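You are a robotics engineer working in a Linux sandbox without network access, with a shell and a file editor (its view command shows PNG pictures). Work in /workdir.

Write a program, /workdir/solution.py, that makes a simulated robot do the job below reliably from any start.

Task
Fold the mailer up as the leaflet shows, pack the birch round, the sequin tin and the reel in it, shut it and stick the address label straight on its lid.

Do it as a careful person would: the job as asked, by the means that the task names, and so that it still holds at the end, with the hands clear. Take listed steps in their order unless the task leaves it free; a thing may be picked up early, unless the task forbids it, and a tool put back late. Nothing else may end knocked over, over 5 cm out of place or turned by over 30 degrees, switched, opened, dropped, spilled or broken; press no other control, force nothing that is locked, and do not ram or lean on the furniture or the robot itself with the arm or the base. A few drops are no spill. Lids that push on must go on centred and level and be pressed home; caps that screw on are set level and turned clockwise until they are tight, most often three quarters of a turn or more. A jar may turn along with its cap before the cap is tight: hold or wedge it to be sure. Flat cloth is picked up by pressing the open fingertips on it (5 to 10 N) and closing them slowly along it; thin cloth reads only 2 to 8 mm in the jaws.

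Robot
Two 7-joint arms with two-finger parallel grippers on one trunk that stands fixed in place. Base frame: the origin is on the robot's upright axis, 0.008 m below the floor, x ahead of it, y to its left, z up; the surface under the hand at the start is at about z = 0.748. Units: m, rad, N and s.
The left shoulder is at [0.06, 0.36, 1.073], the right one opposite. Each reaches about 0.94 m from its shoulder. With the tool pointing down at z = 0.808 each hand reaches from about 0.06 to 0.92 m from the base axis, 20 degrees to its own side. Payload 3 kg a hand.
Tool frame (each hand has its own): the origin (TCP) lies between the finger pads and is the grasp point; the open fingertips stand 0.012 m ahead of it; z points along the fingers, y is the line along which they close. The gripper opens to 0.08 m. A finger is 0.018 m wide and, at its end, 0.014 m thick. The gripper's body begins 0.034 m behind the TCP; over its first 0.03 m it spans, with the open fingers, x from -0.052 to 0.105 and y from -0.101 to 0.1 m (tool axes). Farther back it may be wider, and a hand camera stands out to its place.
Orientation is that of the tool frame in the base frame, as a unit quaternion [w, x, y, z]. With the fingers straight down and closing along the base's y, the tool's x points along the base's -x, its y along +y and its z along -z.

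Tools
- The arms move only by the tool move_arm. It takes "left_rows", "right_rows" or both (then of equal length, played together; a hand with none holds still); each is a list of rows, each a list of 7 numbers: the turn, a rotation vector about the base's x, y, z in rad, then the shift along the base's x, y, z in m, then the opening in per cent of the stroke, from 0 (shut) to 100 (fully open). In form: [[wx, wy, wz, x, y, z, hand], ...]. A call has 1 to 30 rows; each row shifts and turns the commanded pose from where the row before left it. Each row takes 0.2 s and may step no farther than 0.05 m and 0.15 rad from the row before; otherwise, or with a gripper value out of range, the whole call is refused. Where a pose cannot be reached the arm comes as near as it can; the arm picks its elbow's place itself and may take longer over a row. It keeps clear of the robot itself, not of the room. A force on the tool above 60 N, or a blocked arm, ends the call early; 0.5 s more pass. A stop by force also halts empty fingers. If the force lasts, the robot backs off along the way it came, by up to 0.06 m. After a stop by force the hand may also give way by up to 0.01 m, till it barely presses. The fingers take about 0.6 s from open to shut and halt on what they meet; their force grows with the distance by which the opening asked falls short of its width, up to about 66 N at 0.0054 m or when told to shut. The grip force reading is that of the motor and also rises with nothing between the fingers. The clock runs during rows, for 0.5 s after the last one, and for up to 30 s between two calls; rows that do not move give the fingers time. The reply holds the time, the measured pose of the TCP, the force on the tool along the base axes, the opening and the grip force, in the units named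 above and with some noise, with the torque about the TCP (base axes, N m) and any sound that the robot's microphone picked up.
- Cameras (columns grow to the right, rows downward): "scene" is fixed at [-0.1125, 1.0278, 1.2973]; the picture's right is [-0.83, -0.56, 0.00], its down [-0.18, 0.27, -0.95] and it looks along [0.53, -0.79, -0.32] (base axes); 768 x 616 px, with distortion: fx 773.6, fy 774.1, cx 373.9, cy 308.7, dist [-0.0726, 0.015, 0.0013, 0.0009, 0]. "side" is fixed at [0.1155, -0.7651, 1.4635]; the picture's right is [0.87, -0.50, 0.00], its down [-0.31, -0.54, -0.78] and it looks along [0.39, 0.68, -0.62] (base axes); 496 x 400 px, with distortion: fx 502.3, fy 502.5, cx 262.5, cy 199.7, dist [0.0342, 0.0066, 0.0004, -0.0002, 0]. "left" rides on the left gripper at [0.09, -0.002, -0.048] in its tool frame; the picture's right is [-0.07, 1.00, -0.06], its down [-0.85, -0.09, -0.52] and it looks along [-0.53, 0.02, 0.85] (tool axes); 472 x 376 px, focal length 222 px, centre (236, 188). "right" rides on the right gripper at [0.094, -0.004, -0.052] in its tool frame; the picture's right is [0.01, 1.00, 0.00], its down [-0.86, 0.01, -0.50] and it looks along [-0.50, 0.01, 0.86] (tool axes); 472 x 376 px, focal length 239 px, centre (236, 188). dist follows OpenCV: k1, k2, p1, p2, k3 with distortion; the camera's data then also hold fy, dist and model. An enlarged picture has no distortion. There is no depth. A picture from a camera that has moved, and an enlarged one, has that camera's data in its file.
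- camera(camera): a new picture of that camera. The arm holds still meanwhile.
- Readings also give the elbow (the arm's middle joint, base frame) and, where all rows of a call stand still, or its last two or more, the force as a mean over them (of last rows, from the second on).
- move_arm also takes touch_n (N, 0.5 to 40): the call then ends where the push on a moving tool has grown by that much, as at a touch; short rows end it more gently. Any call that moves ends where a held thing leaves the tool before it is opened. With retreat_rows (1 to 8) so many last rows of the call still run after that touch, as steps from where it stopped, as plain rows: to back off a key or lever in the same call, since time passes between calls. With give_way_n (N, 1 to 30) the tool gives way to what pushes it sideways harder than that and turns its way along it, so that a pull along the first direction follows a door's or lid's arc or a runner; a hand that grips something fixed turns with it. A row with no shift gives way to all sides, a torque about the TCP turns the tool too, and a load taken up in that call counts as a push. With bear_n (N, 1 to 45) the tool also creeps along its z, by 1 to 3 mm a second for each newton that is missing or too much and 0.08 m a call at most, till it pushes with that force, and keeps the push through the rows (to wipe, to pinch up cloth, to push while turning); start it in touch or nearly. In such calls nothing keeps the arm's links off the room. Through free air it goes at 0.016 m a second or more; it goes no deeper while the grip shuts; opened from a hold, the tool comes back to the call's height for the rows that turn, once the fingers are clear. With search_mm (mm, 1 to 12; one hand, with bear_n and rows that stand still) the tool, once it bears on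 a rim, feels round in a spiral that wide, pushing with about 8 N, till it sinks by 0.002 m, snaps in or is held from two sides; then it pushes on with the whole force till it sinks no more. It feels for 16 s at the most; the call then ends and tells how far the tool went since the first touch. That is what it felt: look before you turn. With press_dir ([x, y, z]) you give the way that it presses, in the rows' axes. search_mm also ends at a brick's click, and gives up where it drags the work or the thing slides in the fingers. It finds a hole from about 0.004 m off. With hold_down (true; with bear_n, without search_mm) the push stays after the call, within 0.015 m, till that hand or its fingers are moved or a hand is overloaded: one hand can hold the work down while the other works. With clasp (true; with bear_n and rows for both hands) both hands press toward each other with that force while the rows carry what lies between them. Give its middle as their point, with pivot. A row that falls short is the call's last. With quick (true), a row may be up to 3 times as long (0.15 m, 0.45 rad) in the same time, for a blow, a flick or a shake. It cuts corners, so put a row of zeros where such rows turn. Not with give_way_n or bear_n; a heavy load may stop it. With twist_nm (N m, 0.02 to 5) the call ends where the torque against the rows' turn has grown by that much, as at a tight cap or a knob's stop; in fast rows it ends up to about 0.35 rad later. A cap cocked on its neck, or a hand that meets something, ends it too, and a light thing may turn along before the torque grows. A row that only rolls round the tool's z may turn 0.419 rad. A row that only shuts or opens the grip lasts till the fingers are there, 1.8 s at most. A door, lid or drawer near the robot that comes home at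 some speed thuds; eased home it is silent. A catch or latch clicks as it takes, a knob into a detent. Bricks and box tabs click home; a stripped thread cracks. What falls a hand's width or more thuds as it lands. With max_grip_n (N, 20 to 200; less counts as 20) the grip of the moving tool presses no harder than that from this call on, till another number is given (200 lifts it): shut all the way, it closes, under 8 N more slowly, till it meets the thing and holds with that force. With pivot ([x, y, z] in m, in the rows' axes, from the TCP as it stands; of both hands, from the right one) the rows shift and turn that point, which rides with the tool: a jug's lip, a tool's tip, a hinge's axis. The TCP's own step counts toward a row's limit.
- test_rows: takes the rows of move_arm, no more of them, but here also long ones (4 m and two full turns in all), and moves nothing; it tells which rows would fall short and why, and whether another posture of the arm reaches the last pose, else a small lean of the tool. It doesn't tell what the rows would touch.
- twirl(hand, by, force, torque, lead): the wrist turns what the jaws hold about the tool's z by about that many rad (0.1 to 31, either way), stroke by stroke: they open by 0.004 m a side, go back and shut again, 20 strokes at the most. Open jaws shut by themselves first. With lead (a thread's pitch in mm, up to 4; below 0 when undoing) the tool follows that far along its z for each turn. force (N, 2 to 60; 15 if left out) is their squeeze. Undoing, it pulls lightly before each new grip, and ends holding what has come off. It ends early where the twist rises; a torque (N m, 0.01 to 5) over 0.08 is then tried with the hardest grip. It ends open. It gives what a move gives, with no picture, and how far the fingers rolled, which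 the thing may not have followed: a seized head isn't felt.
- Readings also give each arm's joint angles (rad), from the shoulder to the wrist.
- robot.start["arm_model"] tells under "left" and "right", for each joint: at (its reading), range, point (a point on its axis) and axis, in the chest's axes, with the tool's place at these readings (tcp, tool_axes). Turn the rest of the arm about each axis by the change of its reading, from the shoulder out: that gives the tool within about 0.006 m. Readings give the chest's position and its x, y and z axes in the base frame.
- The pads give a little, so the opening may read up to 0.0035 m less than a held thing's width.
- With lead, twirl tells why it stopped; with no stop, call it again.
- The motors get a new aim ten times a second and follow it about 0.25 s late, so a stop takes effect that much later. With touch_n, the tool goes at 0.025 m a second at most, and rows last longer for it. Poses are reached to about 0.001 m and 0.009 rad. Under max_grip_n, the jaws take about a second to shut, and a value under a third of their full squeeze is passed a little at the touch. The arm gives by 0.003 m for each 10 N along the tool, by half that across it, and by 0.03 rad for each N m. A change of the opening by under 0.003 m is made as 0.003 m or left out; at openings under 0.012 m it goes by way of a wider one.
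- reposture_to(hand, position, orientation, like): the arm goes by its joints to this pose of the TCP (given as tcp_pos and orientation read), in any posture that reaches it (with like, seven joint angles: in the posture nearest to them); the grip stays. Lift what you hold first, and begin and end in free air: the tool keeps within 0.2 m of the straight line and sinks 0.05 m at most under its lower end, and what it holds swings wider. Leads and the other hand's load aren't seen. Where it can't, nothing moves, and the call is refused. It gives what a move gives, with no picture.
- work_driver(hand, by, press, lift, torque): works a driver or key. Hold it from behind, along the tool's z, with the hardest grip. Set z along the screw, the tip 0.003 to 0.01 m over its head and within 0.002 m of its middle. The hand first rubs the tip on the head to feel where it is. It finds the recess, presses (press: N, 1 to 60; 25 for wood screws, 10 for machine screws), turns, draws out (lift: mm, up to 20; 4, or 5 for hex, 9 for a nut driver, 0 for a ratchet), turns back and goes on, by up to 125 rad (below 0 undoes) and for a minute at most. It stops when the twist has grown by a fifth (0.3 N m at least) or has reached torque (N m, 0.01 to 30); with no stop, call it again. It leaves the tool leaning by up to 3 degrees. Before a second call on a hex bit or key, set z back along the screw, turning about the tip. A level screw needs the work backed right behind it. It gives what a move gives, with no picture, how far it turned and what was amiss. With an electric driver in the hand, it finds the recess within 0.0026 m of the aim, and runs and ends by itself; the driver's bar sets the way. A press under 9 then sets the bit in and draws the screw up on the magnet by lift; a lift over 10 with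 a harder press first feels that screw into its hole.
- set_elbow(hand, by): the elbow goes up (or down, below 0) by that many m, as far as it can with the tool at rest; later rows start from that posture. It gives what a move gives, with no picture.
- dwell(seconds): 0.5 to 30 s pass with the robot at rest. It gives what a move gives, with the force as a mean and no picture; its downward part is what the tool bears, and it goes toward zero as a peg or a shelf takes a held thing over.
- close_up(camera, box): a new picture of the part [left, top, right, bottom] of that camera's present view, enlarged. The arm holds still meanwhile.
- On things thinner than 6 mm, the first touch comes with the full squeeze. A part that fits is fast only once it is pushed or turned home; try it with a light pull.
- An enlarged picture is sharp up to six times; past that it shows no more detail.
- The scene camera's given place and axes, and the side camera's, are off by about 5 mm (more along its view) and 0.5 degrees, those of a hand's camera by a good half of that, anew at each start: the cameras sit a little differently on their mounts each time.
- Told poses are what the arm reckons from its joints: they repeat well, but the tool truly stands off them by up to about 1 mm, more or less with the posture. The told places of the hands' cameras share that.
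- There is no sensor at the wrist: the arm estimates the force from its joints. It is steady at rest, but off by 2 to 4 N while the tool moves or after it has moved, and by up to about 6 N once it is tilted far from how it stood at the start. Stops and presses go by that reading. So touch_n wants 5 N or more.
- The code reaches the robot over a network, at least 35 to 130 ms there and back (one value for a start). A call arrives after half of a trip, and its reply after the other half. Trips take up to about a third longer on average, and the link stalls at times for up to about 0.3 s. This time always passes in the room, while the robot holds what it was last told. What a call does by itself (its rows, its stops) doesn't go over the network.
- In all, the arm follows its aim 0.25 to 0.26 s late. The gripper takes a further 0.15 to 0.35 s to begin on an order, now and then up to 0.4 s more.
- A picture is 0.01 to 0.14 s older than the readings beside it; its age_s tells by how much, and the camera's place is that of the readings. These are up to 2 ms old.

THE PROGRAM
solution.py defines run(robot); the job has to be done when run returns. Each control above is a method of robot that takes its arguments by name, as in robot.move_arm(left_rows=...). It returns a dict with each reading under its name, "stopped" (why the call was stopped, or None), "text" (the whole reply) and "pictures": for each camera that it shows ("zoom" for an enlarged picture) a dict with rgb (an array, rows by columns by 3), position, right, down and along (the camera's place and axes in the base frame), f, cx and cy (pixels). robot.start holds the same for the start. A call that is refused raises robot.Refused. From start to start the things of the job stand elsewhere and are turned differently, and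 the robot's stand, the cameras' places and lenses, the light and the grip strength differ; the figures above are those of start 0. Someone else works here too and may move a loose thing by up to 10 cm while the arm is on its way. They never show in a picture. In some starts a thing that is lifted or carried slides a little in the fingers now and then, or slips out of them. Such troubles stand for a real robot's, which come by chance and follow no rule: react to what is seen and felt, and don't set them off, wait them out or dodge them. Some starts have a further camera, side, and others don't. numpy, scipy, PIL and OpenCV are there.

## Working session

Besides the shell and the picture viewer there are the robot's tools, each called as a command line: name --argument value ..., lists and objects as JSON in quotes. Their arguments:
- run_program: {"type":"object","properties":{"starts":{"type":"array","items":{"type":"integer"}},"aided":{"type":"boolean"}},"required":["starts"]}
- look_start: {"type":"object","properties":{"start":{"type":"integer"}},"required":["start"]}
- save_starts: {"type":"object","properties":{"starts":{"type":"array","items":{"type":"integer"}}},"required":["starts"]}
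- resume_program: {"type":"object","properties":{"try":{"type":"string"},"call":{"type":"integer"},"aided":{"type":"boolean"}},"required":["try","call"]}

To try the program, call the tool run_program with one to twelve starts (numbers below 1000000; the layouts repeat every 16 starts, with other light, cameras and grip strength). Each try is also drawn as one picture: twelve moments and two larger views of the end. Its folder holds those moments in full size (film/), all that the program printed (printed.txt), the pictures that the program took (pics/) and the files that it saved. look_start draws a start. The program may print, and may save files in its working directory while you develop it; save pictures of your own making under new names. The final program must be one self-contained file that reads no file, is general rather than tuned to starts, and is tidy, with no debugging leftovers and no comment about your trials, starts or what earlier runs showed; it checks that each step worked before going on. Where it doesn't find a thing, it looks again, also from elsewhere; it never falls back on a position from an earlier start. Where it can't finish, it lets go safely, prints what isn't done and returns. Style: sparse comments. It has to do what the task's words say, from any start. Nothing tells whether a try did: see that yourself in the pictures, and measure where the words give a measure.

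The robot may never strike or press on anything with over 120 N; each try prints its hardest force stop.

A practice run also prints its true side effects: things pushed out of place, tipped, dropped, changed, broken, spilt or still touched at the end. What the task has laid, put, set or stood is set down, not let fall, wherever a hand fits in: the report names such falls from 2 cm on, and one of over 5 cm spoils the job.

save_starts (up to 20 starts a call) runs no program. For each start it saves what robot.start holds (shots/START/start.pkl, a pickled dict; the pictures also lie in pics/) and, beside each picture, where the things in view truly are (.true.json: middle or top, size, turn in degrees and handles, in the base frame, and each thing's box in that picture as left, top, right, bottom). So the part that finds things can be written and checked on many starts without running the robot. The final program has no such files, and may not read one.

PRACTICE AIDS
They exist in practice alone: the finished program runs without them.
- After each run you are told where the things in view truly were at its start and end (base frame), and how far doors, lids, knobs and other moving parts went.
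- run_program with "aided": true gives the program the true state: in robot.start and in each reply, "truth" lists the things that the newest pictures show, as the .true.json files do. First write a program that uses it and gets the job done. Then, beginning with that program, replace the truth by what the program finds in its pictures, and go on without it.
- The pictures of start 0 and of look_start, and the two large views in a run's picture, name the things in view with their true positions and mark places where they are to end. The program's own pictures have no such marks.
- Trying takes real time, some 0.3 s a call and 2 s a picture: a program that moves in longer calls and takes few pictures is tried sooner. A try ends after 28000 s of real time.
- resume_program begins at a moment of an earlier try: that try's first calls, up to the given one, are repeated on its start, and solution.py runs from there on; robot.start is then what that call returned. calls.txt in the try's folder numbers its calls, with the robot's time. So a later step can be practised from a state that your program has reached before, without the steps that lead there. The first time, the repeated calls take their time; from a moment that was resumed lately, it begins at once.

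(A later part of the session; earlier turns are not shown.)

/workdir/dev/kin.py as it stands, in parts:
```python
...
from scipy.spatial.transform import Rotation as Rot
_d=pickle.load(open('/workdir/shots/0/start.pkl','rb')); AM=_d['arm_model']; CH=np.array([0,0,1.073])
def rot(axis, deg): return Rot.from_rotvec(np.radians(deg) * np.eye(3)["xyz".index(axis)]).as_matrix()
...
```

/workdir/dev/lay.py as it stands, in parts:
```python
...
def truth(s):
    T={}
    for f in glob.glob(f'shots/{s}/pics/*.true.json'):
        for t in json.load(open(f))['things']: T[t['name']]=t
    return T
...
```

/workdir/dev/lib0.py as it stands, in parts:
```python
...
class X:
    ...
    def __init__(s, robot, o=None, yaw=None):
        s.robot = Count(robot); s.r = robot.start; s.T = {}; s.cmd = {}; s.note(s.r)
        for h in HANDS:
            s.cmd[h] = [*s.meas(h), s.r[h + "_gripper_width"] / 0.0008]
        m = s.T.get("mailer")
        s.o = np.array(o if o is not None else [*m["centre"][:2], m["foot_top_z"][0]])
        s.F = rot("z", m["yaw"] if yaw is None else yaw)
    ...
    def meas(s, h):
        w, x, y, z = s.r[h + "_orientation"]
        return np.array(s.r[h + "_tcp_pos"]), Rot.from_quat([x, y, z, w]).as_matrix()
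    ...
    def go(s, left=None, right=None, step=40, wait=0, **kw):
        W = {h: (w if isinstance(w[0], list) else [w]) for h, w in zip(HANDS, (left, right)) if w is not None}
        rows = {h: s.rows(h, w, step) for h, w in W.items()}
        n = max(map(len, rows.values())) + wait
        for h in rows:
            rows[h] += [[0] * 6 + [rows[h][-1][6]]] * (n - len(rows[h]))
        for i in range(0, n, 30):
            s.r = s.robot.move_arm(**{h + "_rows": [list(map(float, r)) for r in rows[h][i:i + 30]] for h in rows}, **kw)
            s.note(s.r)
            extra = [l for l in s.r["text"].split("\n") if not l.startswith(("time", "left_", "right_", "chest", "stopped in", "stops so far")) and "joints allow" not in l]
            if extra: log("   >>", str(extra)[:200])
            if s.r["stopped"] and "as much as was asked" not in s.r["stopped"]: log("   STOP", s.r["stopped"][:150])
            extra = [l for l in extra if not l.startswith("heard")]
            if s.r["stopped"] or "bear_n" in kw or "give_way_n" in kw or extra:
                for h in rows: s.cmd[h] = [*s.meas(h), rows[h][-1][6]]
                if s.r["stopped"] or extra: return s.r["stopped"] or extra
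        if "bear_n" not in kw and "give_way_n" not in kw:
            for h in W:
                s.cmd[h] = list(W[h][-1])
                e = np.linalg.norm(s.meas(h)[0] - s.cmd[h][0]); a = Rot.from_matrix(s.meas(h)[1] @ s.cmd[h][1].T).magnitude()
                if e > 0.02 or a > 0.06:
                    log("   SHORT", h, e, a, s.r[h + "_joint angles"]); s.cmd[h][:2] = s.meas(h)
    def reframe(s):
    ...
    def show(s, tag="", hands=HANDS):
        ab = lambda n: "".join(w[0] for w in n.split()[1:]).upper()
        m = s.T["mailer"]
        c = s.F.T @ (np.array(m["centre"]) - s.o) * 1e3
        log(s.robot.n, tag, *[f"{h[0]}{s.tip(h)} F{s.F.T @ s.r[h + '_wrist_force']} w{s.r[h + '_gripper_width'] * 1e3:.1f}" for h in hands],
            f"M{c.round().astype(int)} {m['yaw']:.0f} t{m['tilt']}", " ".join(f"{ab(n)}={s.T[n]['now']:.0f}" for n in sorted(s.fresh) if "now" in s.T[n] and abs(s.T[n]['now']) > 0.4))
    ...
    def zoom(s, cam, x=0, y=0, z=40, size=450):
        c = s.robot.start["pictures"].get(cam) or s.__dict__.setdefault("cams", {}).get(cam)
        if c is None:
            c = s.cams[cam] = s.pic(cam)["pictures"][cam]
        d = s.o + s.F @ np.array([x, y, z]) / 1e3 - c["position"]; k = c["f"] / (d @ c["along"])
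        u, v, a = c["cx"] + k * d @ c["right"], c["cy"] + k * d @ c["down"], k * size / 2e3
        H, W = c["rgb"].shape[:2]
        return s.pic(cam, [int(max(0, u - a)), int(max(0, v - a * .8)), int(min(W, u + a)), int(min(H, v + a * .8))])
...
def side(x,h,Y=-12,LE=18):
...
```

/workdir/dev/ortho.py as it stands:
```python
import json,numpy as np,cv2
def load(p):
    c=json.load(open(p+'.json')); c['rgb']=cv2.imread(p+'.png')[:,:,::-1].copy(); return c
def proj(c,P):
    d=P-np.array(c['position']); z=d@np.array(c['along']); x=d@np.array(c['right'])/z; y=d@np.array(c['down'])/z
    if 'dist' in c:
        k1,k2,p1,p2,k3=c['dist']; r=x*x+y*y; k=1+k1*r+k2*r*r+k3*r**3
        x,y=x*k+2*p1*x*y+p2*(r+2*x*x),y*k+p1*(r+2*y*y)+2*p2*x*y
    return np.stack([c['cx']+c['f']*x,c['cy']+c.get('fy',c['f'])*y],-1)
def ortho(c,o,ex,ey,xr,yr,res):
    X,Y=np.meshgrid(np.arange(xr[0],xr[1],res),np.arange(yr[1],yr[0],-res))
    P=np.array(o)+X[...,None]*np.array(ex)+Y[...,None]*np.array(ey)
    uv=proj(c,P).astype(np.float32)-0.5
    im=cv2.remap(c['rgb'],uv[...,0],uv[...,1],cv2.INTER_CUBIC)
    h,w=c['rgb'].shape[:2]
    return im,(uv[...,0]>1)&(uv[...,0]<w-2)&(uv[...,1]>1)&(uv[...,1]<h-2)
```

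View /workdir/v/a.png

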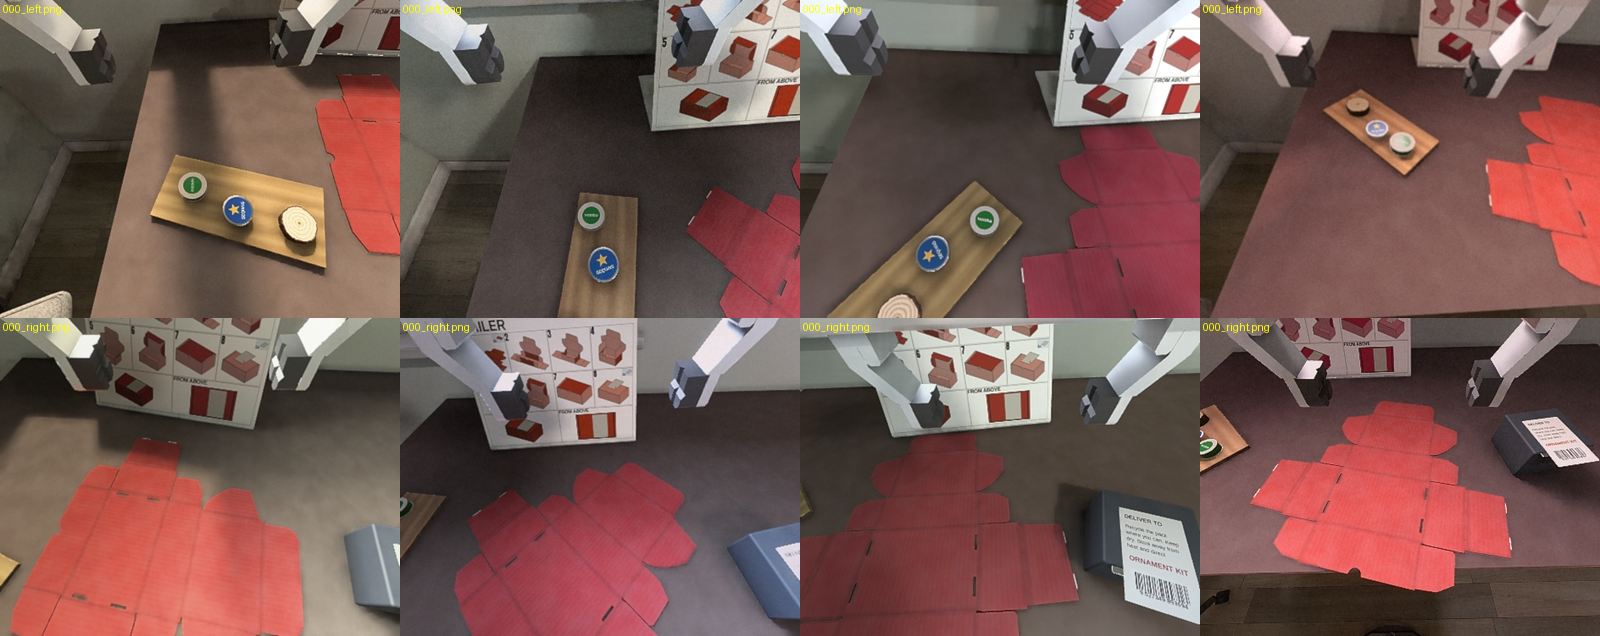

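```bash
mkdir -p /workdir/src; cd /workdir/src
cat > 10_base.py <<'EOF'
"""Folds the mailer, packs the three goods, shuts the lid and sticks the label on it.

Lengths are in mm and angles in degrees, except in the robot's own calls.
The mailer's frame lies on the table under the middle of its floor, x to the
right and y toward the lid. A side k is -1 for left and +1 for right.
"""
from collections import namedtuple
from itertools import product

import cv2
import numpy as np
from scipy import ndimage
from scipy.optimize import least_squares
from scipy.spatial import ConvexHull
from scipy.spatial.transform import Rotation

X, Y, Z = np.eye(3)
SIDES = (-1, 1)
TIP = 12
DOWN = np.array([[0.0, -1, 0], [-1, 0, 0], [0, 0, -1]])

Pose = namedtuple("Pose", "p R gap")
norm = np.linalg.norm


class Trouble(Exception):
    """A step did not go as planned and may be tried again."""


def cos(a):
    return np.cos(np.radians(a))


def sin(a):
    return np.sin(np.radians(a))


def bearing(v):
    return np.degrees(np.arctan2(v[..., 1], v[..., 0]))


def wrap(a, period=360):
    return (a + period / 2) % period - period / 2


def unit(v):
    return v / (norm(v, axis=-1, keepdims=True) + 1e-12)


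def turn(axis, angle=1.0):
    return cv2.Rodrigues(np.radians(angle) * np.asarray(axis, float))[0]


def tool(x, y, z, yaw=0, rx=0, ry=0, gap=0, jaw=0):
    """The pose that puts the fingertips, or a point `jaw` beside them, on x, y, z.

    At yaw 0 the jaws close along x and the camera is on the -y side.
    """
    R = turn(X, rx) @ turn(Y, ry) @ turn(Z, yaw) @ DOWN
    return Pose(np.array([x, y, z]) - R @ [0, jaw, TIP], R, gap)


def raised(pose, z):
    return pose._replace(p=np.array([*pose.p[:2], z + TIP]))


def attitude(R):
    """Splits a tool's orientation into its lean and the heading of its camera."""
    axis = np.cross(-Z, R[:, 2])
    lean = unit(axis) * np.degrees(np.arctan2(norm(axis), -R[2, 2]))
    return lean, bearing(-turn(lean).T @ R[:, 0])


class Frame:
    """An upright frame, given in the base frame."""

    def __init__(self, x=0.0, y=0.0, yaw=0.0, z=0.0):
        self.spot, self.z = np.array([x, y, yaw], float), z

    @property
    def o(self):
        return np.array([*self.spot[:2], self.z])

    @property
    def R(self):
        return turn(Z, self.spot[2])

    def out(self, points):
        return np.asarray(points) @ self.R.T + self.o

    def into(self, points):
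        return (np.asarray(points) - self.o) @ self.R

    def place(self, pose):
        return Pose(self.out(pose.p), self.R @ pose.R, pose.gap)


def spread(spots, points):
    """Where local points lie for each of many spots (x, y, yaw): spots by points by 3."""
    x, y, yaw = np.asarray(spots, np.float32).T[..., None]
    u, v, w = np.asarray(points, np.float32).T
    c, s = cos(yaw), sin(yaw)
    return np.stack([x + c * u - s * v, y + s * u + c * v, w + 0 * x], -1)


def grid(*axes):
    return np.stack(np.meshgrid(*axes, indexing="ij"), -1).reshape(-1, len(axes))


EOF
cat > 20_hand.py <<'EOF'
class Hand:
    """One arm. Poses are given in `frame`, that of the thing it is working on."""

    def __init__(self, robot, side):
        self.robot, self.side = robot, side
        self.name = "right" if side > 0 else "left"
        self.reply = robot.start
        model = robot.start["arm_model"][self.name]
        self.shoulder = 1000 * np.add(robot.start["chest position"], model["point"][0])
        self.roll_range = np.degrees(model["range"][6])
        self.frame = Frame()
        self.aim = self.measured()
        self.mount = np.zeros(6)

    def reading(self, what):
        return np.array(self.reply[f"{self.name}_{what}"], float)

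    def measured(self):
        R = Rotation.from_quat(np.roll(self.reading("orientation"), -1)).as_matrix()
        return Pose(1000 * self.reading("tcp_pos"), R, self.width)

    @property
    def width(self):
        return 1000 * float(self.reading("gripper_width"))

    @property
    def tip(self):
        p, R, _ = self.measured()
        return self.frame.into(p + TIP * R[:, 2])

    @property
    def force(self):
        return self.reading("wrist_force") @ self.frame.R

    def resync(self):
        self.aim = self.measured()._replace(gap=self.aim.gap)

    def here(self, x=0, y=0, z=0, gap=None):
        p, R, now = self.aim
        return Pose(self.frame.into(p) + [x, y, z], self.frame.R.T @ R, now if gap is None else gap)

    def go(self, *poses, step=20, wait=0, **options):
        """Moves through the poses at `step` mm a row; tells whether a touch ended the move."""
        rows = []
        for pose in map(self.frame.place, poses):
            spin = Rotation.from_matrix(pose.R @ self.aim.R.T).as_rotvec()
            shift = pose.p - self.aim.p
            n = max(1, int(np.ceil(max(norm(shift) / step, norm(spin) / 0.14) - 1e-6)))
            rows += [[*spin / n, *shift / n / 1000, np.clip(pose.gap / 0.8, 0, 100)]] * n
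            self.aim = pose
        rows = np.array(rows + [[0] * 6 + rows[-1][6:]] * wait)
        for i in range(0, len(rows), 30):
            self.reply = self.robot.move_arm(**{f"{self.name}_rows": rows[i:i + 30].tolist()}, **options)
            stop = self.reply["stopped"]
            if stop or "out of reach" in self.reply["text"]:
                self.resync()
                if stop and "as much as was asked" in stop:
                    return True
                raise Trouble(stop or f"the {self.name} hand fell short")
        if "bear_n" in options:
            self.resync()
        return False

    def close(self, force=200):
        self.go(self.here(gap=0), wait=6, max_grip_n=force)
        return self.width

    def open(self, gap):
        self.go(self.here(gap=gap), wait=4)

    def bear(self, force, way=-Z):
        self.go(self.here(), wait=7, bear_n=force, hold_down=True, press_dir=(self.frame.R @ way).tolist())

    def rise(self, z):
        if self.tip[2] < z - 3:
            self.go(self.here(z=z - self.tip[2]), step=30, wait=1)
            self.resync()

    def roll(self, p, heading):
        """Roughly how far the last joint is from the middle of its range at this place and heading."""
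        return wrap(bearing(p - self.shoulder) - heading - self.roll_range.mean())

    def route(self, pose):
        """Steps to a pose that turn the hand the way round that the wrist allows."""
        ends = []
        for p, R, _ in (self.here(), pose):
            lean, heading = attitude(R)
            heading += self.frame.spot[2]
            at = self.frame.out(p)
            heading = bearing(at - self.shoulder) - self.roll_range.mean() - self.roll(at, heading)
            ends.append(np.r_[p, lean, heading - self.frame.spot[2] - 90])
        change = ends[1] - ends[0]
        n = int(max(norm(change[:3]) / 42, norm(change[3:]) / 7.5)) + 2
        return [Pose(v[:3], turn(v[3:6]) @ turn(Z, v[6]) @ DOWN, pose.gap) for v in np.linspace(*ends, n)[1:]]

    def travel(self, frame, pose, over):
        """Goes to a pose in free air, with the fingertips at least at height `over` on the way."""
        self.frame = frame
        self.rise(over)
        above = raised(pose, max(over, pose.p[2] - TIP))
        try:
            self.go(*self.route(above), step=45, wait=1)
            twisted = abs(self.reading("joint angles")[4]) > 1.2 and norm(attitude(pose.R)[0]) < 15
        except Trouble:
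            if self.reply["stopped"]:
                raise
            twisted = True
        if twisted:
            self.reposture(above)
        if norm(above.p - pose.p) > 1:
            self.go(pose, step=25, wait=1)
        self.resync()

    def reposture(self, pose, like=None):
        p, R, _ = self.frame.place(pose)
        roll = self.roll(p, attitude(R)[1]) + self.roll_range.mean()
        like = like or [-np.radians(bearing(p - self.shoulder)), 0.2, 0, 2.1, 0, 1.0, np.radians(roll)]
        try:
            self.reply = self.robot.reposture_to(
                hand=self.name, position=(p / 1000).tolist(), like=[float(q) for q in like],
                orientation=np.roll(Rotation.from_matrix(R).as_quat(), 1).tolist())
        except self.robot.Refused as refusal:
            raise Trouble(str(refusal))
        self.resync()

    def look(self):
        self.reply = self.robot.camera(camera=self.name)
        return View(self.reply["pictures"][self.name], self)


EOF
cat > 30_model.py <<'EOF'
Panel = namedtuple("Panel", "parent hinge outward outline")


def pattern():
    """The mailer's panels as they lie flat, each with a point of its hinge."""
    def whole(half):
        return half + [(-x, y) for x, y in half[::-1]]

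    table = {
        ("floor", 0): (None, (0, 0), Y, whole([(98.5, -61.5), (98.5, 61.5)])),
        ("front", 0): (("floor", 0), (0, -61.5), -Y, whole([(95, -131), (95, -61.5)])),
        ("back", 0): (("floor", 0), (0, 61.5), Y, whole([(95, 61.5), (95, 130.5)])),
        ("lid", 0): (("back", 0), (0, 130.5), Y, whole([(87, 130.5), (87, 250.5)])),
        ("flap", 0): (("lid", 0), (0, 250.5), Y, whole([(82.5, 250.5), (82.5, 297), (67, 312.5)])),
    }
    for k in SIDES:
        for name, parent, outline in (
            ("front ear", ("front", 0), [(95, -128.5), (127, -128.5), (152, -113.5), (152, -64.5), (95, -64.5)]),
            ("back ear", ("back", 0), [(95, 64.5), (152, 64.5), (152, 113.5), (127, 128.5), (95, 128.5)]),
            ("wing", ("lid", 0), [(87, 137), (125, 152), (147, 183), (147, 221), (87, 242)]),
            ("outer", ("floor", 0), [(98.5, -61.5), (167.5, -61.5), (167.5, 61.5), (98.5, 61.5)]),
            ("strip", ("outer", k), [(167.5, -59), (174, -59), (174, 59), (167.5, 59)]),
            ("inner", ("strip", k), [(174, -59), (240, -59), (240, 59), (174, 59)]),
        ):
            table[name, k] = (parent, (k * outline[0][0], 0), k * X, [(k * x, y) for x, y in outline[::k]])
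    return {key: Panel(parent, np.array([*hinge, CARD / 2]), outward, np.array([(*p, CARD / 2) for p in outline]))
            for key, (parent, hinge, outward, outline) in table.items()}


CARD = 3.0
PANELS = pattern()


def rim(outline, spacing, margin=0):
    """Points along an anticlockwise level outline, and the outward normals there."""
    points, normals = [], []
    for a, b in zip(outline, np.roll(outline, -1, 0)):
        length = norm(b - a)
        if length > 2 * margin:
            for s in np.linspace(margin, length - margin, int((length - 2 * margin) / spacing) + 2):
                points.append(a + (b - a) * s / length)
                normals.append(np.cross(b - a, Z) / length)
    return np.array(points), np.array(normals)


def folded(angles):
    """The rotation and shift that take each panel from flat to where it is at these angles."""
    moves = {None: (np.eye(3), np.zeros(3))}
    for key, panel in PANELS.items():
        R, t = moves[panel.parent]
        fold = turn(np.cross(panel.outward, Z), angles[key])
        moves[key] = R @ fold, t + R @ (panel.hinge - fold @ panel.hinge)
    del moves[None]
    return moves


class Mailer(Frame):
    def __init__(self, *place):
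        super().__init__(*place)
        self.angles = dict.fromkeys(PANELS, 0.0)

    def shape(self):
        """Points on the edges of all panels, in the mailer's frame."""
        points = [rim(PANELS[key].outline, 35)[0] @ R.T + t for key, (R, t) in folded(self.angles).items()]
        return np.unique(np.round(np.vstack(points) / 4) * 4, axis=0)


EOF
cat > 50_plan.py <<'EOF'
class Block(Frame):
    """Something that stands on the table, as an upright box."""

    def __init__(self, spot, size):
        super().__init__(*spot)
        self.size = np.array(size, float)

    def corners(self):
        return self.out(np.array([(-1, -1, 0), (1, -1, 0), (1, 1, 0), (-1, 1, 0)]) * self.size / 2)

    def distance(self, points):
        local = self.into(points)
        d = np.abs(local[..., :2]) - self.size[:2] / 2
        beside = np.hypot(*np.maximum(d, 0).T).T + np.minimum(d.max(-1), 0)
        return np.maximum(beside, 2 * (local[..., 2] - self.size[2]))


def hand_shape(pose):
    jaw = 13 + pose.gap / 2
    fingers = [(x, k * (jaw + flare), TIP - z) for x in (-9, 9) for k in SIDES for flare, z in ((0, 0), (8, 25))]
    body = [(x, y, -34) for x in (-26, 26) for y in np.linspace(-101, 101, 5)]
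    camera = [(x, y, -28) for x in (80, 118) for y in (-25, 25)]
    return np.array(fingers + body + camera) @ pose.R.T + pose.p


def excess(value, easy, limit):
    """0 while a value is on the easy side, 1 at its limit, and rising fast past it."""
    return np.maximum((value - easy) / (limit - easy), 0) ** 2


Needs = namedtuple("Needs", "poses rests room", defaults=((), ()))


class Room:
    """Finds places for the mailer where the hands have room and reach, and ways to slide it there."""

    def __init__(self, mailer, hands, blocks):
        self.mailer, self.hands, self.blocks = mailer, hands, blocks
        standing = [mailer.out(0.9 * PANELS["floor", 0].outline)] + [b.corners() for b in blocks.values()]
        self.table = ConvexHull(np.vstack(standing)[:, :2]).equations

    def arm_strain(self, spots, poses):
        reach, roll, near = np.zeros((3, len(spots)))
        wrists = {k: [] for k in SIDES}
        for k, pose in poses:
            hand = self.hands[k]
            tcp, wrist = (spread(spots, [pose.p, pose.p - 207 * pose.R[:, 2]]) + Z * self.mailer.z).swapaxes(0, 1)
            arm, axis = wrist - hand.shoulder, unit(tcp - wrist)
            arm -= 88 * unit(arm - axis * (arm * axis).sum(1, keepdims=True))
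            reach = np.maximum(reach, excess(norm(arm, axis=1), 660, 695))
            roll = np.maximum(roll, excess(abs(hand.roll(tcp, attitude(pose.R)[1] + spots[:, 2])), 134, 154))
            wrists[k].append(wrist[:, :2])
        for k in SIDES:
            shoulder = self.hands[k].shoulder[:2]
            for own, other in product(wrists[k], wrists[-k]):
                arm, to = own - shoulder, other - shoulder
                along = np.clip((arm * to).sum(1) / (arm * arm).sum(1), 0, 1)
                near = np.maximum(near, excess(norm(to - along[:, None] * arm, axis=1), 160, 135))
        return reach + roll + near

    def strain(self, spots, needs):
        """How badly each spot suits a step: 0 is easy, about 1 is at some limit."""
        spots = np.atleast_2d(spots)
        rests = spread(spots, [(x, y, 0) for x, y in ((-50, 15), (50, 15), (0, 110), *needs.rests)])
        outside = (rests[..., :2] @ self.table[:, :2].T + self.table[:, 2]).max((1, 2))
        total = excess(outside, -10, 10) + self.arm_strain(spots, needs.poses)
        points = np.vstack([self.mailer.shape(), *needs.room] + [hand_shape(pose) for _, pose in needs.poses])
        worth = np.flatnonzero(total < total.min() + 20)
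        for some in np.array_split(worth, len(worth) // 1000 + 1):
            placed = spread(spots[some], points)
            total[some] += sum(excess(block.distance(placed).min(1), 25, 10) for block in self.blocks.values())
        return total

    def best_spot(self, needs, following=()):
        """A spot for a step, if possible one that also serves the following steps, and its strain."""
        now = self.mailer.spot
        spots = np.vstack([now, grid(np.arange(300, 700, 10), np.arange(-400, 401, 10), np.arange(-130, -49, 5))])
        own = self.strain(spots, needs) + (wrap(spots[:, 2] + 90) / 60) ** 2
        if own[0] < max(0.5, own.min() + 0.2):
            return now, own[0]
        good = own < own.min() + 0.25
        spots, own = spots[good], own[good]
        cost = own + norm(spots[:, :2] - now[:2], axis=1) / 1500 + norm(spots[:, :2] - [470, 0], axis=1) / 1500
        later = np.zeros(len(spots))
        for step in following:
            later = np.maximum(later, self.strain(spots, step))
            cost += 0.5 * np.minimum(later, 0.5)
        return spots[cost.argmin()], own[cost.argmin()]

    def way(self, goal, needs):
        """Spots that lead the mailer to the goal, and the worst strain on the way."""
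        start, cell = self.mailer.spot, np.array([10, 10, 3])
        change = np.r_[goal[:2] - start[:2], wrap(goal[2] - start[2])]
        end = np.round(change / cell).astype(int)
        low, high = np.minimum(end, 0) - [9, 9, 4], np.maximum(end, 0) + [9, 9, 4]
        cells = grid(*map(np.arange, low, high + 1))
        strain = self.strain(start + cells * cell, needs).reshape(high - low + 1)
        steps = grid(*[(-1, 0, 1)] * 3)
        length = 0.05 * norm(steps, axis=1)
        togo = np.full(strain.shape, 1e9)
        togo[tuple(end - low)] = 0
        for _ in range(sum(strain.shape)):
            togo = np.minimum(togo, ndimage.grey_erosion(togo, structure=-length.reshape(3, 3, 3)) + strain)
        path = [-low]
        while togo[tuple(path[-1])] > 0:
            around = np.clip(path[-1] + steps, 0, high - low)
            left = togo[tuple(around.T)]
            path.append(around[np.where(left < togo[tuple(path[-1])], left + length, np.inf).argmin()])
        spots = np.vstack([start + (np.array(path) + low) * cell, start + change, start + change])
        return ndimage.uniform_filter1d(spots, 3, axis=0, mode="nearest"), strain[tuple(np.array(path).T)].max()


EOF
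cat > 60_folds.py <<'EOF'
Hold = namedtuple("Hold", "side kind place")


def pinch(k, lean=0):
    """Holding the mailer by its standing front wall."""
    return Hold(k, "pinch", (k * 61, -61.5, 38, k * 90, 0, k * lean, 50))


def press(k, x, y, yaw, lean=0):
    """Holding the blank down with the open fingertips."""
    return Hold(k, "press", (x, y, 9, yaw, 0, lean, 80))


def needs_of(hold, poses, rests=(), room=()):
    held = tool(*hold.place)
    if hold.kind == "press":
        rests = [*rests] + [(held.p + k * 47 * held.R[:, 1])[:2] for k in SIDES]
    return Needs([(hold.side, held)] + [(-hold.side, pose) for pose in poses], rests, room)


class Crease:
    """Lifts a flat panel by its edge and bends it so far over that it springs back to `rest`."""

    def __init__(self, key, hold, hinge, width, yaws, top, rest, lean=0):
        self.key, self.hold, self.hinge, self.width = key, hold, np.array([*hinge, 0.0]), width
        self.yaws, self.top, self.rest, self.lean = yaws, top, rest, lean
        self.outward = PANELS[key].outward
        self.felt = np.zeros(3)
        self.start = self.edge(width + 6, 0)
        self.needs = needs_of(hold, [self.start, self.behind(90), self.behind(top)])

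    def edge(self, out, z, yaw=None, lean=0):
        """The pose with the back edge of a fingertip so far out from the hinge and so high."""
        R = turn(Z, self.yaws[0] if yaw is None else yaw) @ DOWN
        corner = -13 * R.T @ self.outward + [0, 0, TIP]
        R = turn(np.cross(Z, self.outward), lean) @ R
        return Pose(self.hinge + self.felt + out * self.outward + z * Z - R @ corner, R, 0)

    def behind(self, a, yaw=None):
        r = self.width - 12
        return self.edge(r * cos(a) + 1.5 * sin(a), 1.5 + r * sin(a) - 1.5 * cos(a),
                         self.yaws[1] if yaw is None else yaw, self.lean * np.clip((a - 90) / 40, 0, 1))

    def lift(self, hand):
        """Presses on the cut edge and takes it up by friction, so that a finger fits under it."""
        w, self.felt = self.width, np.zeros(3)
        hand.go(self.edge(w + 6, 30), self.edge(w + 6, 7))
        touched = hand.go(self.edge(w + 6, -7), step=1.5, touch_n=8)
        if touched and hand.tip[2] > 2.2:
            raise Trouble("the finger came down on the card")
        self.felt = Z * (max(hand.tip[2], -1.5) if touched else 0.3)
        hand.go(self.edge(w + 6, 0.4), self.edge(w - 7, 0.4), step=3, wait=1)
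        short = (hand.frame.into(hand.measured().p) - self.edge(w, 0).p) @ self.outward + 0.7
        if abs(short) > 5:
            raise Trouble("the card's edge was not felt where it was seen")
        self.felt = self.felt + short * self.outward
        angles = [a for a in (2, 4, 6, 9, 12, 16, 20, 25, 30, 36, 42, 48, 55) if a < 45 or self.key[0] == "inner"]
        arc = [self.edge((w - 7 + a / 25) * cos(a) + 1.2 * sin(a), 0.3 + (w - 7 + a / 15) * sin(a)) for a in angles]
        hand.go(*arc, step=12, wait=16)
        hand.go(*arc[-2:6:-1], self.edge(w + 5, w * sin(25)), step=12)

    def fold(self, hand, angle):
        if angle < 18:
            self.lift(hand)
        w, back = self.width, 0.62 * self.top - 25
        under = [self.edge(w * cos(a) - 3 + a / 20, max(2, w * sin(a) - 12))
                 for a in (12, 16, 20, 25, 30, 37, 45, 55, 65, 75, 83)]
        hand.go(self.edge(w + 5, 3), *under, *[self.behind(90, yaw) for yaw in np.linspace(*self.yaws, 3)],
                *[self.behind(a) for a in np.linspace(90, self.top, 8)[1:]], step=12)
        hand.robot.dwell(seconds=8)
        hand.go(*[self.behind(a) for a in np.linspace(self.top, back, 12)[1:]],
                self.edge((w - 12) * cos(back) + 8, 110, self.yaws[1]), step=15)


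class FrontEar:
    """Swings an ear of the standing front wall inward."""

    def __init__(self, k):
        self.k, self.key, self.hold, self.top, self.rest = k, ("front ear", k), pinch(-k), 147, 86
        self.start = self.behind(-55)
        self.needs = needs_of(self.hold, [self.start, self.behind(0), self.behind(self.top)])

    def behind(self, a, z=42):
        clear = 1.5 + 13 * abs(sin(a)) + 9 * abs(cos(a))
        return tool(self.k * (95 + 42 * cos(a) + clear * sin(a)), -61.5 + 42 * sin(a) - clear * cos(a), z)

    def fold(self, hand, angle):
        hand.go(self.start)
        hand.go(*[self.behind(a) for a in np.linspace(-45, self.top, 19)], step=12)
        hand.robot.dwell(seconds=8)
        hand.go(*[self.behind(a) for a in np.linspace(self.top, 70, 10)[1:]], self.behind(70, 120), step=15)


def front_creases():
    """The ways to make the first fold, which has to be done wherever the blank lies."""
    return [Crease(("front", 0), press(holder, -k * 85, 33, 180), (k * x, -61.5), 69.5, (k * 90,) * 2, 160, 90)
            for x, holder, k in product((70, 82, 58), SIDES, SIDES)]


def other_creases(first):
    """The remaining creases, beginning on side `first`."""
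    holds = {first: press(-first, -first * 72, 105, -first * 90, -first * 12),
             -first: press(first, first * 45, 135, first * 90)}
    steps = [Crease(("flap", 0), holds[first], (first * 50, 250.5), 62, (first * 90,) * 2, 146, 84)]
    for k, hold in holds.items():
        steps += [Crease(("wing", k), hold, (k * 87, 202), 60, (0, k * 90), 157, 93, 20),
                  Crease(("back ear", k), hold, (k * 95, 88), 57, (0, k * 90), 146, 86, 20),
                  Crease(("inner", k), pinch(-k), (k * 174, 0), 66, (0, 0), 92, 44),
                  FrontEar(k)]
    return steps


def wing_grip(k, wall, lid, gap=0):
    """The grip on a lid wing with the back wall and the lid at these angles to the table."""
    u, v = 39.5, 23.5
    return tool(k * 87, 61.5 + 69 * cos(wall) + u * cos(lid) - v * sin(lid),
                1.5 + 69 * sin(wall) + u * sin(lid) + v * cos(lid), rx=lid - 25 - min(4, wall / 10), gap=gap)


class SideWall:
    """Rolls a side wall over the two ears and presses its tabs into the floor."""

    def __init__(self, k):
        self.k = k
        self.start = self.finger(238, 24)
        self.poses = [self.start, self.finger(190, 72, lean=18), self.finger(70, 85)]
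        self.rests = [(k * 95, -40), (k * 95, 40)]

    def finger(self, out, z, gap=0, back=13, lean=0):
        """The pose with the back (or, with back=0, the pad) of the inner finger at this place."""
        return tool(self.k * out, -12, z, ry=self.k * lean, gap=gap, jaw=self.k * (gap / 2 + back))

    @staticmethod
    def face(outer, inner, along):
        """A point on the inner wall's outer face, with both walls at these angles to the table."""
        return np.array([98.5 + 69 * cos(outer) + 6.5 * cos(outer + 10) + along * cos(inner) + 1.5 * sin(inner),
                         1.5 + 69 * sin(outer) + 6.5 * sin(outer + 10) + along * sin(inner) - 1.5 * cos(inner)])

    def roll(self, hand):
        sweep = [self.finger(*(self.face(a, b, 66) + [1, -16] if b <= 90 else self.face(a, b, 50)))
                 for a, b in ((0, 35), (0, 45), (5, 60), (12, 75), (22, 90), (35, 110), (45, 121), (55, 132),
                              (65, 145), (75, 160))]
        hand.go(self.start)
        hand.go(*sweep, step=10)
        hand.robot.dwell(seconds=3)
        hand.go(*sweep[:4:-1], self.finger(190, 95), self.finger(190, 72, lean=18), step=12)
        push = [self.face(a, b, 26) for a, b in ((32, 85), (42, 100), (55, 118), (68, 133), (80, 146), (91, 158))]
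        hand.go(*[self.finger(*p, lean=18) for p in push], step=8)
        hand.go(*[self.finger(*push[-1], gap, lean=18) for gap in range(0, 37, 6)], wait=2)
        claw = ((81, 76, 34, 18), (78, 71, 26, 18), (75, 63, 26, 12), (74, 54, 27, 6), (74, 45, 27, 0),
                (75, 38, 27, 0), (80, 35, 22, 0), (85, 34, 16, 0))
        hand.go(*[self.finger(out, z, gap, 0, lean) for out, z, gap, lean in claw], step=4, wait=2)

    def lock(self, hand):
        """Squeezes the double wall and presses it down with the palm till its tabs click."""
        def astride(out, z, gap):
            return tool(self.k * out, -12, z, gap=gap)

        clicks = 0
        for _ in range(3):
            hand.go(astride(95, 34, 0), wait=6, max_grip_n=200)
            clicks += hand.reply["text"].count("click")
            if hand.width < 7:
                raise Trouble("the side wall is not rolled over the ears")
            hand.go(astride(97, 33, 14), *[astride(out, 33, 18) for out in (100, 103, 105)], wait=3)
            hand.go(astride(108, 14, 18), step=1.5, wait=2)
            clicks += hand.reply["text"].count("click")
            hand.go(astride(100, 34, 18), step=8)
            if clicks >= 2:
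                break
        hand.go(astride(95, 32, 16), astride(95, 15, 16), step=2, wait=8)
        hand.go(astride(95, 35, 20), astride(95, 110, 20), step=15)
        return clicks


class Lid:
    """Draws the lid down with one finger while the other tucks the flap in behind the front wall."""

    def __init__(self, k):
        self.k = k
        self.hold = Hold(-k, "rest", (-k * 101, 0, 76, -k * 90, 0, -k * 43, 60))
        self.start = self.finger((60, 250), 80, 0)
        self.needs = needs_of(self.hold, [self.finger((195, 135), 80, -20), self.claw(51, 113), self.claw(66, 108)],
                              [(x, y) for x in (-95, 95) for y in (-50, 50)])

    def finger(self, at, gap, lean):
        """The pose with the pad of the far finger at y, z."""
        return tool(self.k * 10, *at, self.k * 90, rx=lean, gap=gap, jaw=-self.k * gap / 2)

    @staticmethod
    def face(a, along, off=1.5):
        return np.array([61.5 - along * sin(a) + off * cos(a), 70.5 + along * cos(a) + off * sin(a)])

    def claw(self, a, flap):
        far, b = self.face(a, 78), a + flap
        near = self.face(a, 120, 0) + [-36 * sin(b) + 1.5 * cos(b), 36 * cos(b) + 1.5 * sin(b)]
        return self.finger(far, norm(far - near), bearing(far - near))

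    def shut(self, hand):
        hand.go(self.finger((195, 225), 80, -20), self.finger((172, 135), 80, -20))
        hand.go(*[self.finger(self.face(a, 120) - [5, 15], 80, -20) for a in (-45, -35, -25)],
                *[self.finger(self.face(a, along), 80, lean)
                  for a, along, lean in ((-10, 100, -20), (5, 95, -15), (20, 88, -10), (35, 80, -4))], step=10)
        for angles in (((42, 80), (45, 90), (47, 100), (49, 108), (51, 113)),
                       ((55, 113), (59, 112), (63, 110), (66, 108))):
            if norm(hand.force) > 15:
                raise Trouble("the lid jams")
            hand.go(*[self.claw(*pair) for pair in angles], step=4.5, wait=3)
        hand.go(*[self.finger(self.face(68, 78), gap, lean) for gap, lean in ((60, 20), (70, 12), (80, 5))],
                *[self.finger(self.face(a, 78), 80, 0) for a in (72, 78, 84)], step=4, wait=1)
        hand.go(self.finger((-16.5, 60), 80, 0), step=2, touch_n=15)


EOF
cat > 70_job.py <<'EOF'
class GiveUp(Exception):
    """A step failed too often."""


class Job:
    def __init__(self, robot):
        self.hands = {k: Hand(robot, k) for k in SIDES}
        self.mailer = Mailer(500, 0, -90, 742)
        self.room = None
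        self.hold = None

    def attempt(self, what, action, *arguments, tries=3):
        for again in range(tries):
            try:
                if again:
                    self.recover()
                return action(*arguments)
            except Trouble as trouble:
                print(f"{what}: {trouble}")
        raise GiveUp(what)

    def recover(self):
        self.let_go()
        if self.room:
            self.find_mailer()

    def let_go(self):
        """Opens both hands a little, lifts them straight off and parks them."""
        hands = sorted(self.hands.values(), key=lambda hand: bool(self.hold) and hand.side == self.hold.side)
        self.hold = None
        for hand in hands:
            hand.reply, hand.frame = hand.robot.dwell(seconds=0.5), self.mailer
            for move in (lambda: hand.open(min(80, hand.width + 15)), lambda: hand.rise(240)):
                try:
                    move()
                except Trouble:
                    move()
        for hand in hands:
            self.park(hand)

    @property
    def table(self):
        return Frame(z=self.mailer.z)

    @property
    def headroom(self):
        return max(125, self.mailer.shape()[:, 2].max() + 35)

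    def park(self, hand):
        pose = tool(400, self.mailer.spot[1] - hand.side * 340, 240, -90, gap=hand.aim.gap)
        if norm(self.table.place(pose).p - hand.aim.p) > 60:
            hand.travel(self.table, pose, self.headroom)

    def approach(self, hand, pose, height=125):
        """Brings a hand over a pose on the mailer, and follows the mailer if it has moved."""
        for _ in range(3):
            hand.travel(self.mailer, raised(pose, height), self.headroom)
            before = self.mailer.out(pose.p)
            self.sight(hand)
            if norm(self.mailer.out(pose.p) - before) < 12:
                return hand.go(raised(pose, height))
        raise Trouble("the mailer does not stay in place")

    def release(self):
        if self.hold:
            hand, kind, self.hold = self.hands[self.hold.side], self.hold.kind, None
            if kind == "pinch":
                hand.open(30)
            hand.rise(max(125, hand.tip[2] + 90))

    def take(self, hold):
        """Takes this hold on the mailer, unless it is held so already."""
        if hold == self.hold:
            return
        hand, pose = self.hands[hold.side], tool(*hold.place)
        self.release()
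        self.park(self.hands[-hold.side])
        self.approach(hand, pose)
        self.hold = hold
        hand.go(pose)
        if hold.kind == "pinch":
            if not 1.2 < hand.close() < 5:
                raise Trouble("the front wall is not between the fingers")
        else:
            hand.bear(25 if hold.kind == "press" else 20)

    def arrange(self, needs, hold=None, following=()):
        """Slides the mailer by its front wall to where a step can be done, and takes the hold for it."""
        for _ in range(3):
            goal, strain = self.room.best_spot(needs, following)
            if norm(goal - self.mailer.spot) > 1:
                self.slide(goal, hold)
            if hold:
                self.take(hold)
            else:
                self.release()
            if self.room.strain(self.mailer.spot, needs)[0] < min(strain + 1, 4):
                return
        raise Trouble("there is no room for the hands")

    def slide(self, goal, wanted):
        options = []
        for k in SIDES:
            hold = pinch(k, 12 * (self.mailer.angles["back", 0] > 30))
            way, strain = self.room.way(goal, needs_of(hold, []))
            options.append((strain - 0.3 * (hold in (wanted, self.hold)), k, hold, way))
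        _, k, hold, way = min(options)
        before = self.mailer.spot.copy()
        self.take(hold)
        self.park(self.hands[-k])
        if norm(self.mailer.spot - before) > 5:
            way, _ = self.room.way(goal, needs_of(hold, []))
        hand = self.hands[k]
        grip, lifted = hand.here(), hand.here(z=2)
        if (way[-1][1] - before[1]) * k > 60:
            self.hands[-k].go(self.hands[-k].here(y=way[-1][1] - before[1]), step=45)
        hand.frame = self.table
        try:
            hand.go(*[Frame(*spot).place(lifted) for spot in (self.mailer.spot, *way)],
                    Frame(*way[-1]).place(grip), step=9, wait=1)
        finally:
            p, R, _ = hand.measured()
            yaw = attitude(R)[1] - attitude(grip.R)[1]
            self.mailer.spot = np.array([*(p - turn(Z, yaw) @ grip.p)[:2], wrap(yaw + 90) - 90])
            hand.frame = self.mailer
        if hand.width < 1.2:
            raise Trouble("the front wall slipped out of the fingers")

    def crease(self, step, following=()):
        hand, angles = self.hands[-step.hold.side], self.mailer.angles
        if step.key == ("front", 0):
            self.take(step.hold)
            self.level(self.hands[step.hold.side].tip[2] - CARD)
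        else:
            self.arrange(step.needs, step.hold, following)
        for _ in range(3):
            self.approach(hand, step.start)
            step.fold(hand, angles[step.key])
            angles[step.key] = step.rest
            self.sight(hand, [step.key])
            if angles[step.key] > step.rest - 4:
                return
            if angles[step.key] > step.rest - 30:
                step.top = min(170, step.top + (step.rest - angles[step.key]) / 0.62)
        raise Trouble("the panel does not stay up")

    def first_crease(self):
        self.crease(min(front_creases(), key=lambda step: self.room.strain(self.mailer.spot, step.needs)[0]))

    def level(self, error):
        """Corrects the table's height by touch; the cameras were calibrated against the old one."""
        if abs(error) > 9:
            raise Trouble("the holding hand is not on the blank")
        self.mailer.z += error
        for hand in self.hands.values():
            hand.mount[2] -= error

    def first_side(self, wall):
        """One hand raises the back wall by a lid wing and holds it while the other locks a side."""
        k, angles = wall.k, self.mailer.angles
        hand, holder = self.hands[k], self.hands[-k]
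        self.arrange(self.first_side_needs(wall), pinch(k))
        now = (angles["back", 0], angles["back", 0] + angles["lid", 0])
        grip = wing_grip(-k, *now, gap=30)
        clear = grip._replace(p=grip.p - 70 * grip.R[:, 2])
        self.approach(holder, clear, max(125, clear.p[2]))
        holder.go(clear, grip._replace(p=grip.p + 5 * Z))
        holder.go(grip._replace(gap=13), step=3, wait=3)
        if not 1.2 < holder.close() < 5:
            raise Trouble("the wing is not between the fingers")
        stages = [now] + [s for s in ((12, 15), (32, 30), (60, 35), (80, 30)) if s[0] > now[0]] + [(91, 10)]
        holder.go(*[wing_grip(-k, *s) for a, b in zip(stages, stages[1:]) for s in np.linspace(a, b, 6)[1:]], step=10)
        holder.robot.dwell(seconds=6)
        holder.go(*[wing_grip(-k, 91, lid) for lid in (14, 19, 24, 28)], step=10, wait=1)
        holder.bear(15, np.array([0, -sin(18), -cos(18)]))
        angles["back", 0], angles["lid", 0] = 90, -65
        self.release()
        self.hold = Hold(-k, "pinch", None)
        self.lock(wall)
        self.release()
        angles["lid", 0] = -47
        self.park(holder)

    @staticmethod
    def first_side_needs(wall):
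        grips = [(-wall.k, wing_grip(-wall.k, *stage)) for stage in ((0, 0), (91, 28))]
        return Needs(grips + [(wall.k, pose) for pose in wall.poses], wall.rests + [(-wall.k * 87, 60)])

    def second_side(self, wall):
        hold = pinch(-wall.k, 12)
        self.arrange(needs_of(hold, wall.poses, wall.rests), hold)
        self.lock(wall)

    def lock(self, wall):
        hand, k = self.hands[wall.k], wall.k
        self.approach(hand, wall.start)
        wall.roll(hand)
        clicks = wall.lock(hand)
        self.mailer.angles.update({(name, k): 90 for name in ("outer", "strip", "inner", "front ear", "back ear")})
        self.sight(hand, [("outer", k)])
        if self.mailer.angles["outer", k] < 80:
            raise Trouble("the side wall sprang open")

    def fold(self):
        self.attempt("folding the front wall", self.first_crease)
        steps = min(map(other_creases, SIDES), key=lambda steps: self.room.best_spot(steps[0].needs)[1])
        for i, step in enumerate(steps):
            self.attempt(f"creasing the {step.key[0]}", self.crease, step, [s.needs for s in steps[i + 1:i + 4]])
        wall = min(map(SideWall, SIDES), key=lambda wall: self.room.best_spot(self.first_side_needs(wall))[1])
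        self.attempt("locking the first side wall", self.first_side, wall)
        self.attempt("locking the second side wall", self.second_side, SideWall(-wall.k))

    def pack(self):
        pass

    def shut(self):
        lid = min(map(Lid, SIDES), key=lambda lid: self.room.best_spot(lid.needs)[1])
        hand = self.hands[lid.k]
        self.arrange(lid.needs, lid.hold)
        self.approach(hand, lid.start, 250)
        lid.shut(hand)
        self.mailer.angles["lid", 0] = 90
        hand.rise(190)
        self.sight(hand, [("lid", 0)])
        self.park(hand)
        self.release()

    def label(self):
        pass

EOF
cat > 90_run.py <<'EOF'

def run(robot):
    job = Job(robot)
    stages = [("find the things", job.survey), ("fold the mailer", job.fold), ("pack the goods", job.pack),
              ("shut the lid", job.shut), ("stick the label on", job.label)]
    try:
        while stages:
            stages[0][1]()
            del stages[0]
    except (GiveUp, Trouble, robot.Refused) as reason:
        print(f"Gave up at {reason}. Not done: {', '.join(name for name, _ in stages)}.")
    try:
        job.let_go()
    except (Trouble, robot.Refused) as reason:
        print(f"The hands could not be parked: {reason}")
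EOF
cd /workdir; python3 - <<'EOF'
import json,glob
print(json.load(open(sorted(glob.glob('runs/050_start10/pics/*right.json'))[0])))
import sys; sys.path.insert(0,'dev')
from lay import *
for s in range(16):
    if s==8: continue
    T=truth(s); print(s,[n for n in ('label feeder','leaflet','goods board','address label','birch round','sequin tin','reel') if n not in T], T.get('leaflet'))
EOF
```

```text
{'position': [0.4522, -0.471, 1.0259], 'right': [-0.9649, 0.2597, 0.0375], 'down': [0.2334, 0.7845, 0.5746], 'along': [0.1198, 0.5632, -0.8176], 'f': 210.3, 'cx': 236.0, 'cy': 188.0, 'age_s': 0.075}
0 ['label feeder', 'leaflet'] None
1 ['label feeder', 'leaflet'] None
2 ['label feeder', 'leaflet'] None
3 ['label feeder', 'leaflet'] None
4 ['leaflet'] None
5 ['label feeder', 'leaflet'] None
6 ['leaflet', 'goods board'] None
7 ['label feeder', 'leaflet'] None
9 ['label feeder', 'leaflet'] None
10 ['leaflet'] None
11 ['label feeder', 'leaflet'] None
12 ['label feeder', 'leaflet'] None
13 ['leaflet'] None
14 ['label feeder'] {'name': 'leaflet', 'centre': [0.969, -0.126, 0.865], 'size': [0.42, 0.193, 0.265], 'yaw': -82.0, 'tilt': 0, 'foot_top_z': [0.732, 0.998], 'box': [0, 257, 119, 376]}
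15 ['label feeder', 'leaflet'] None
```

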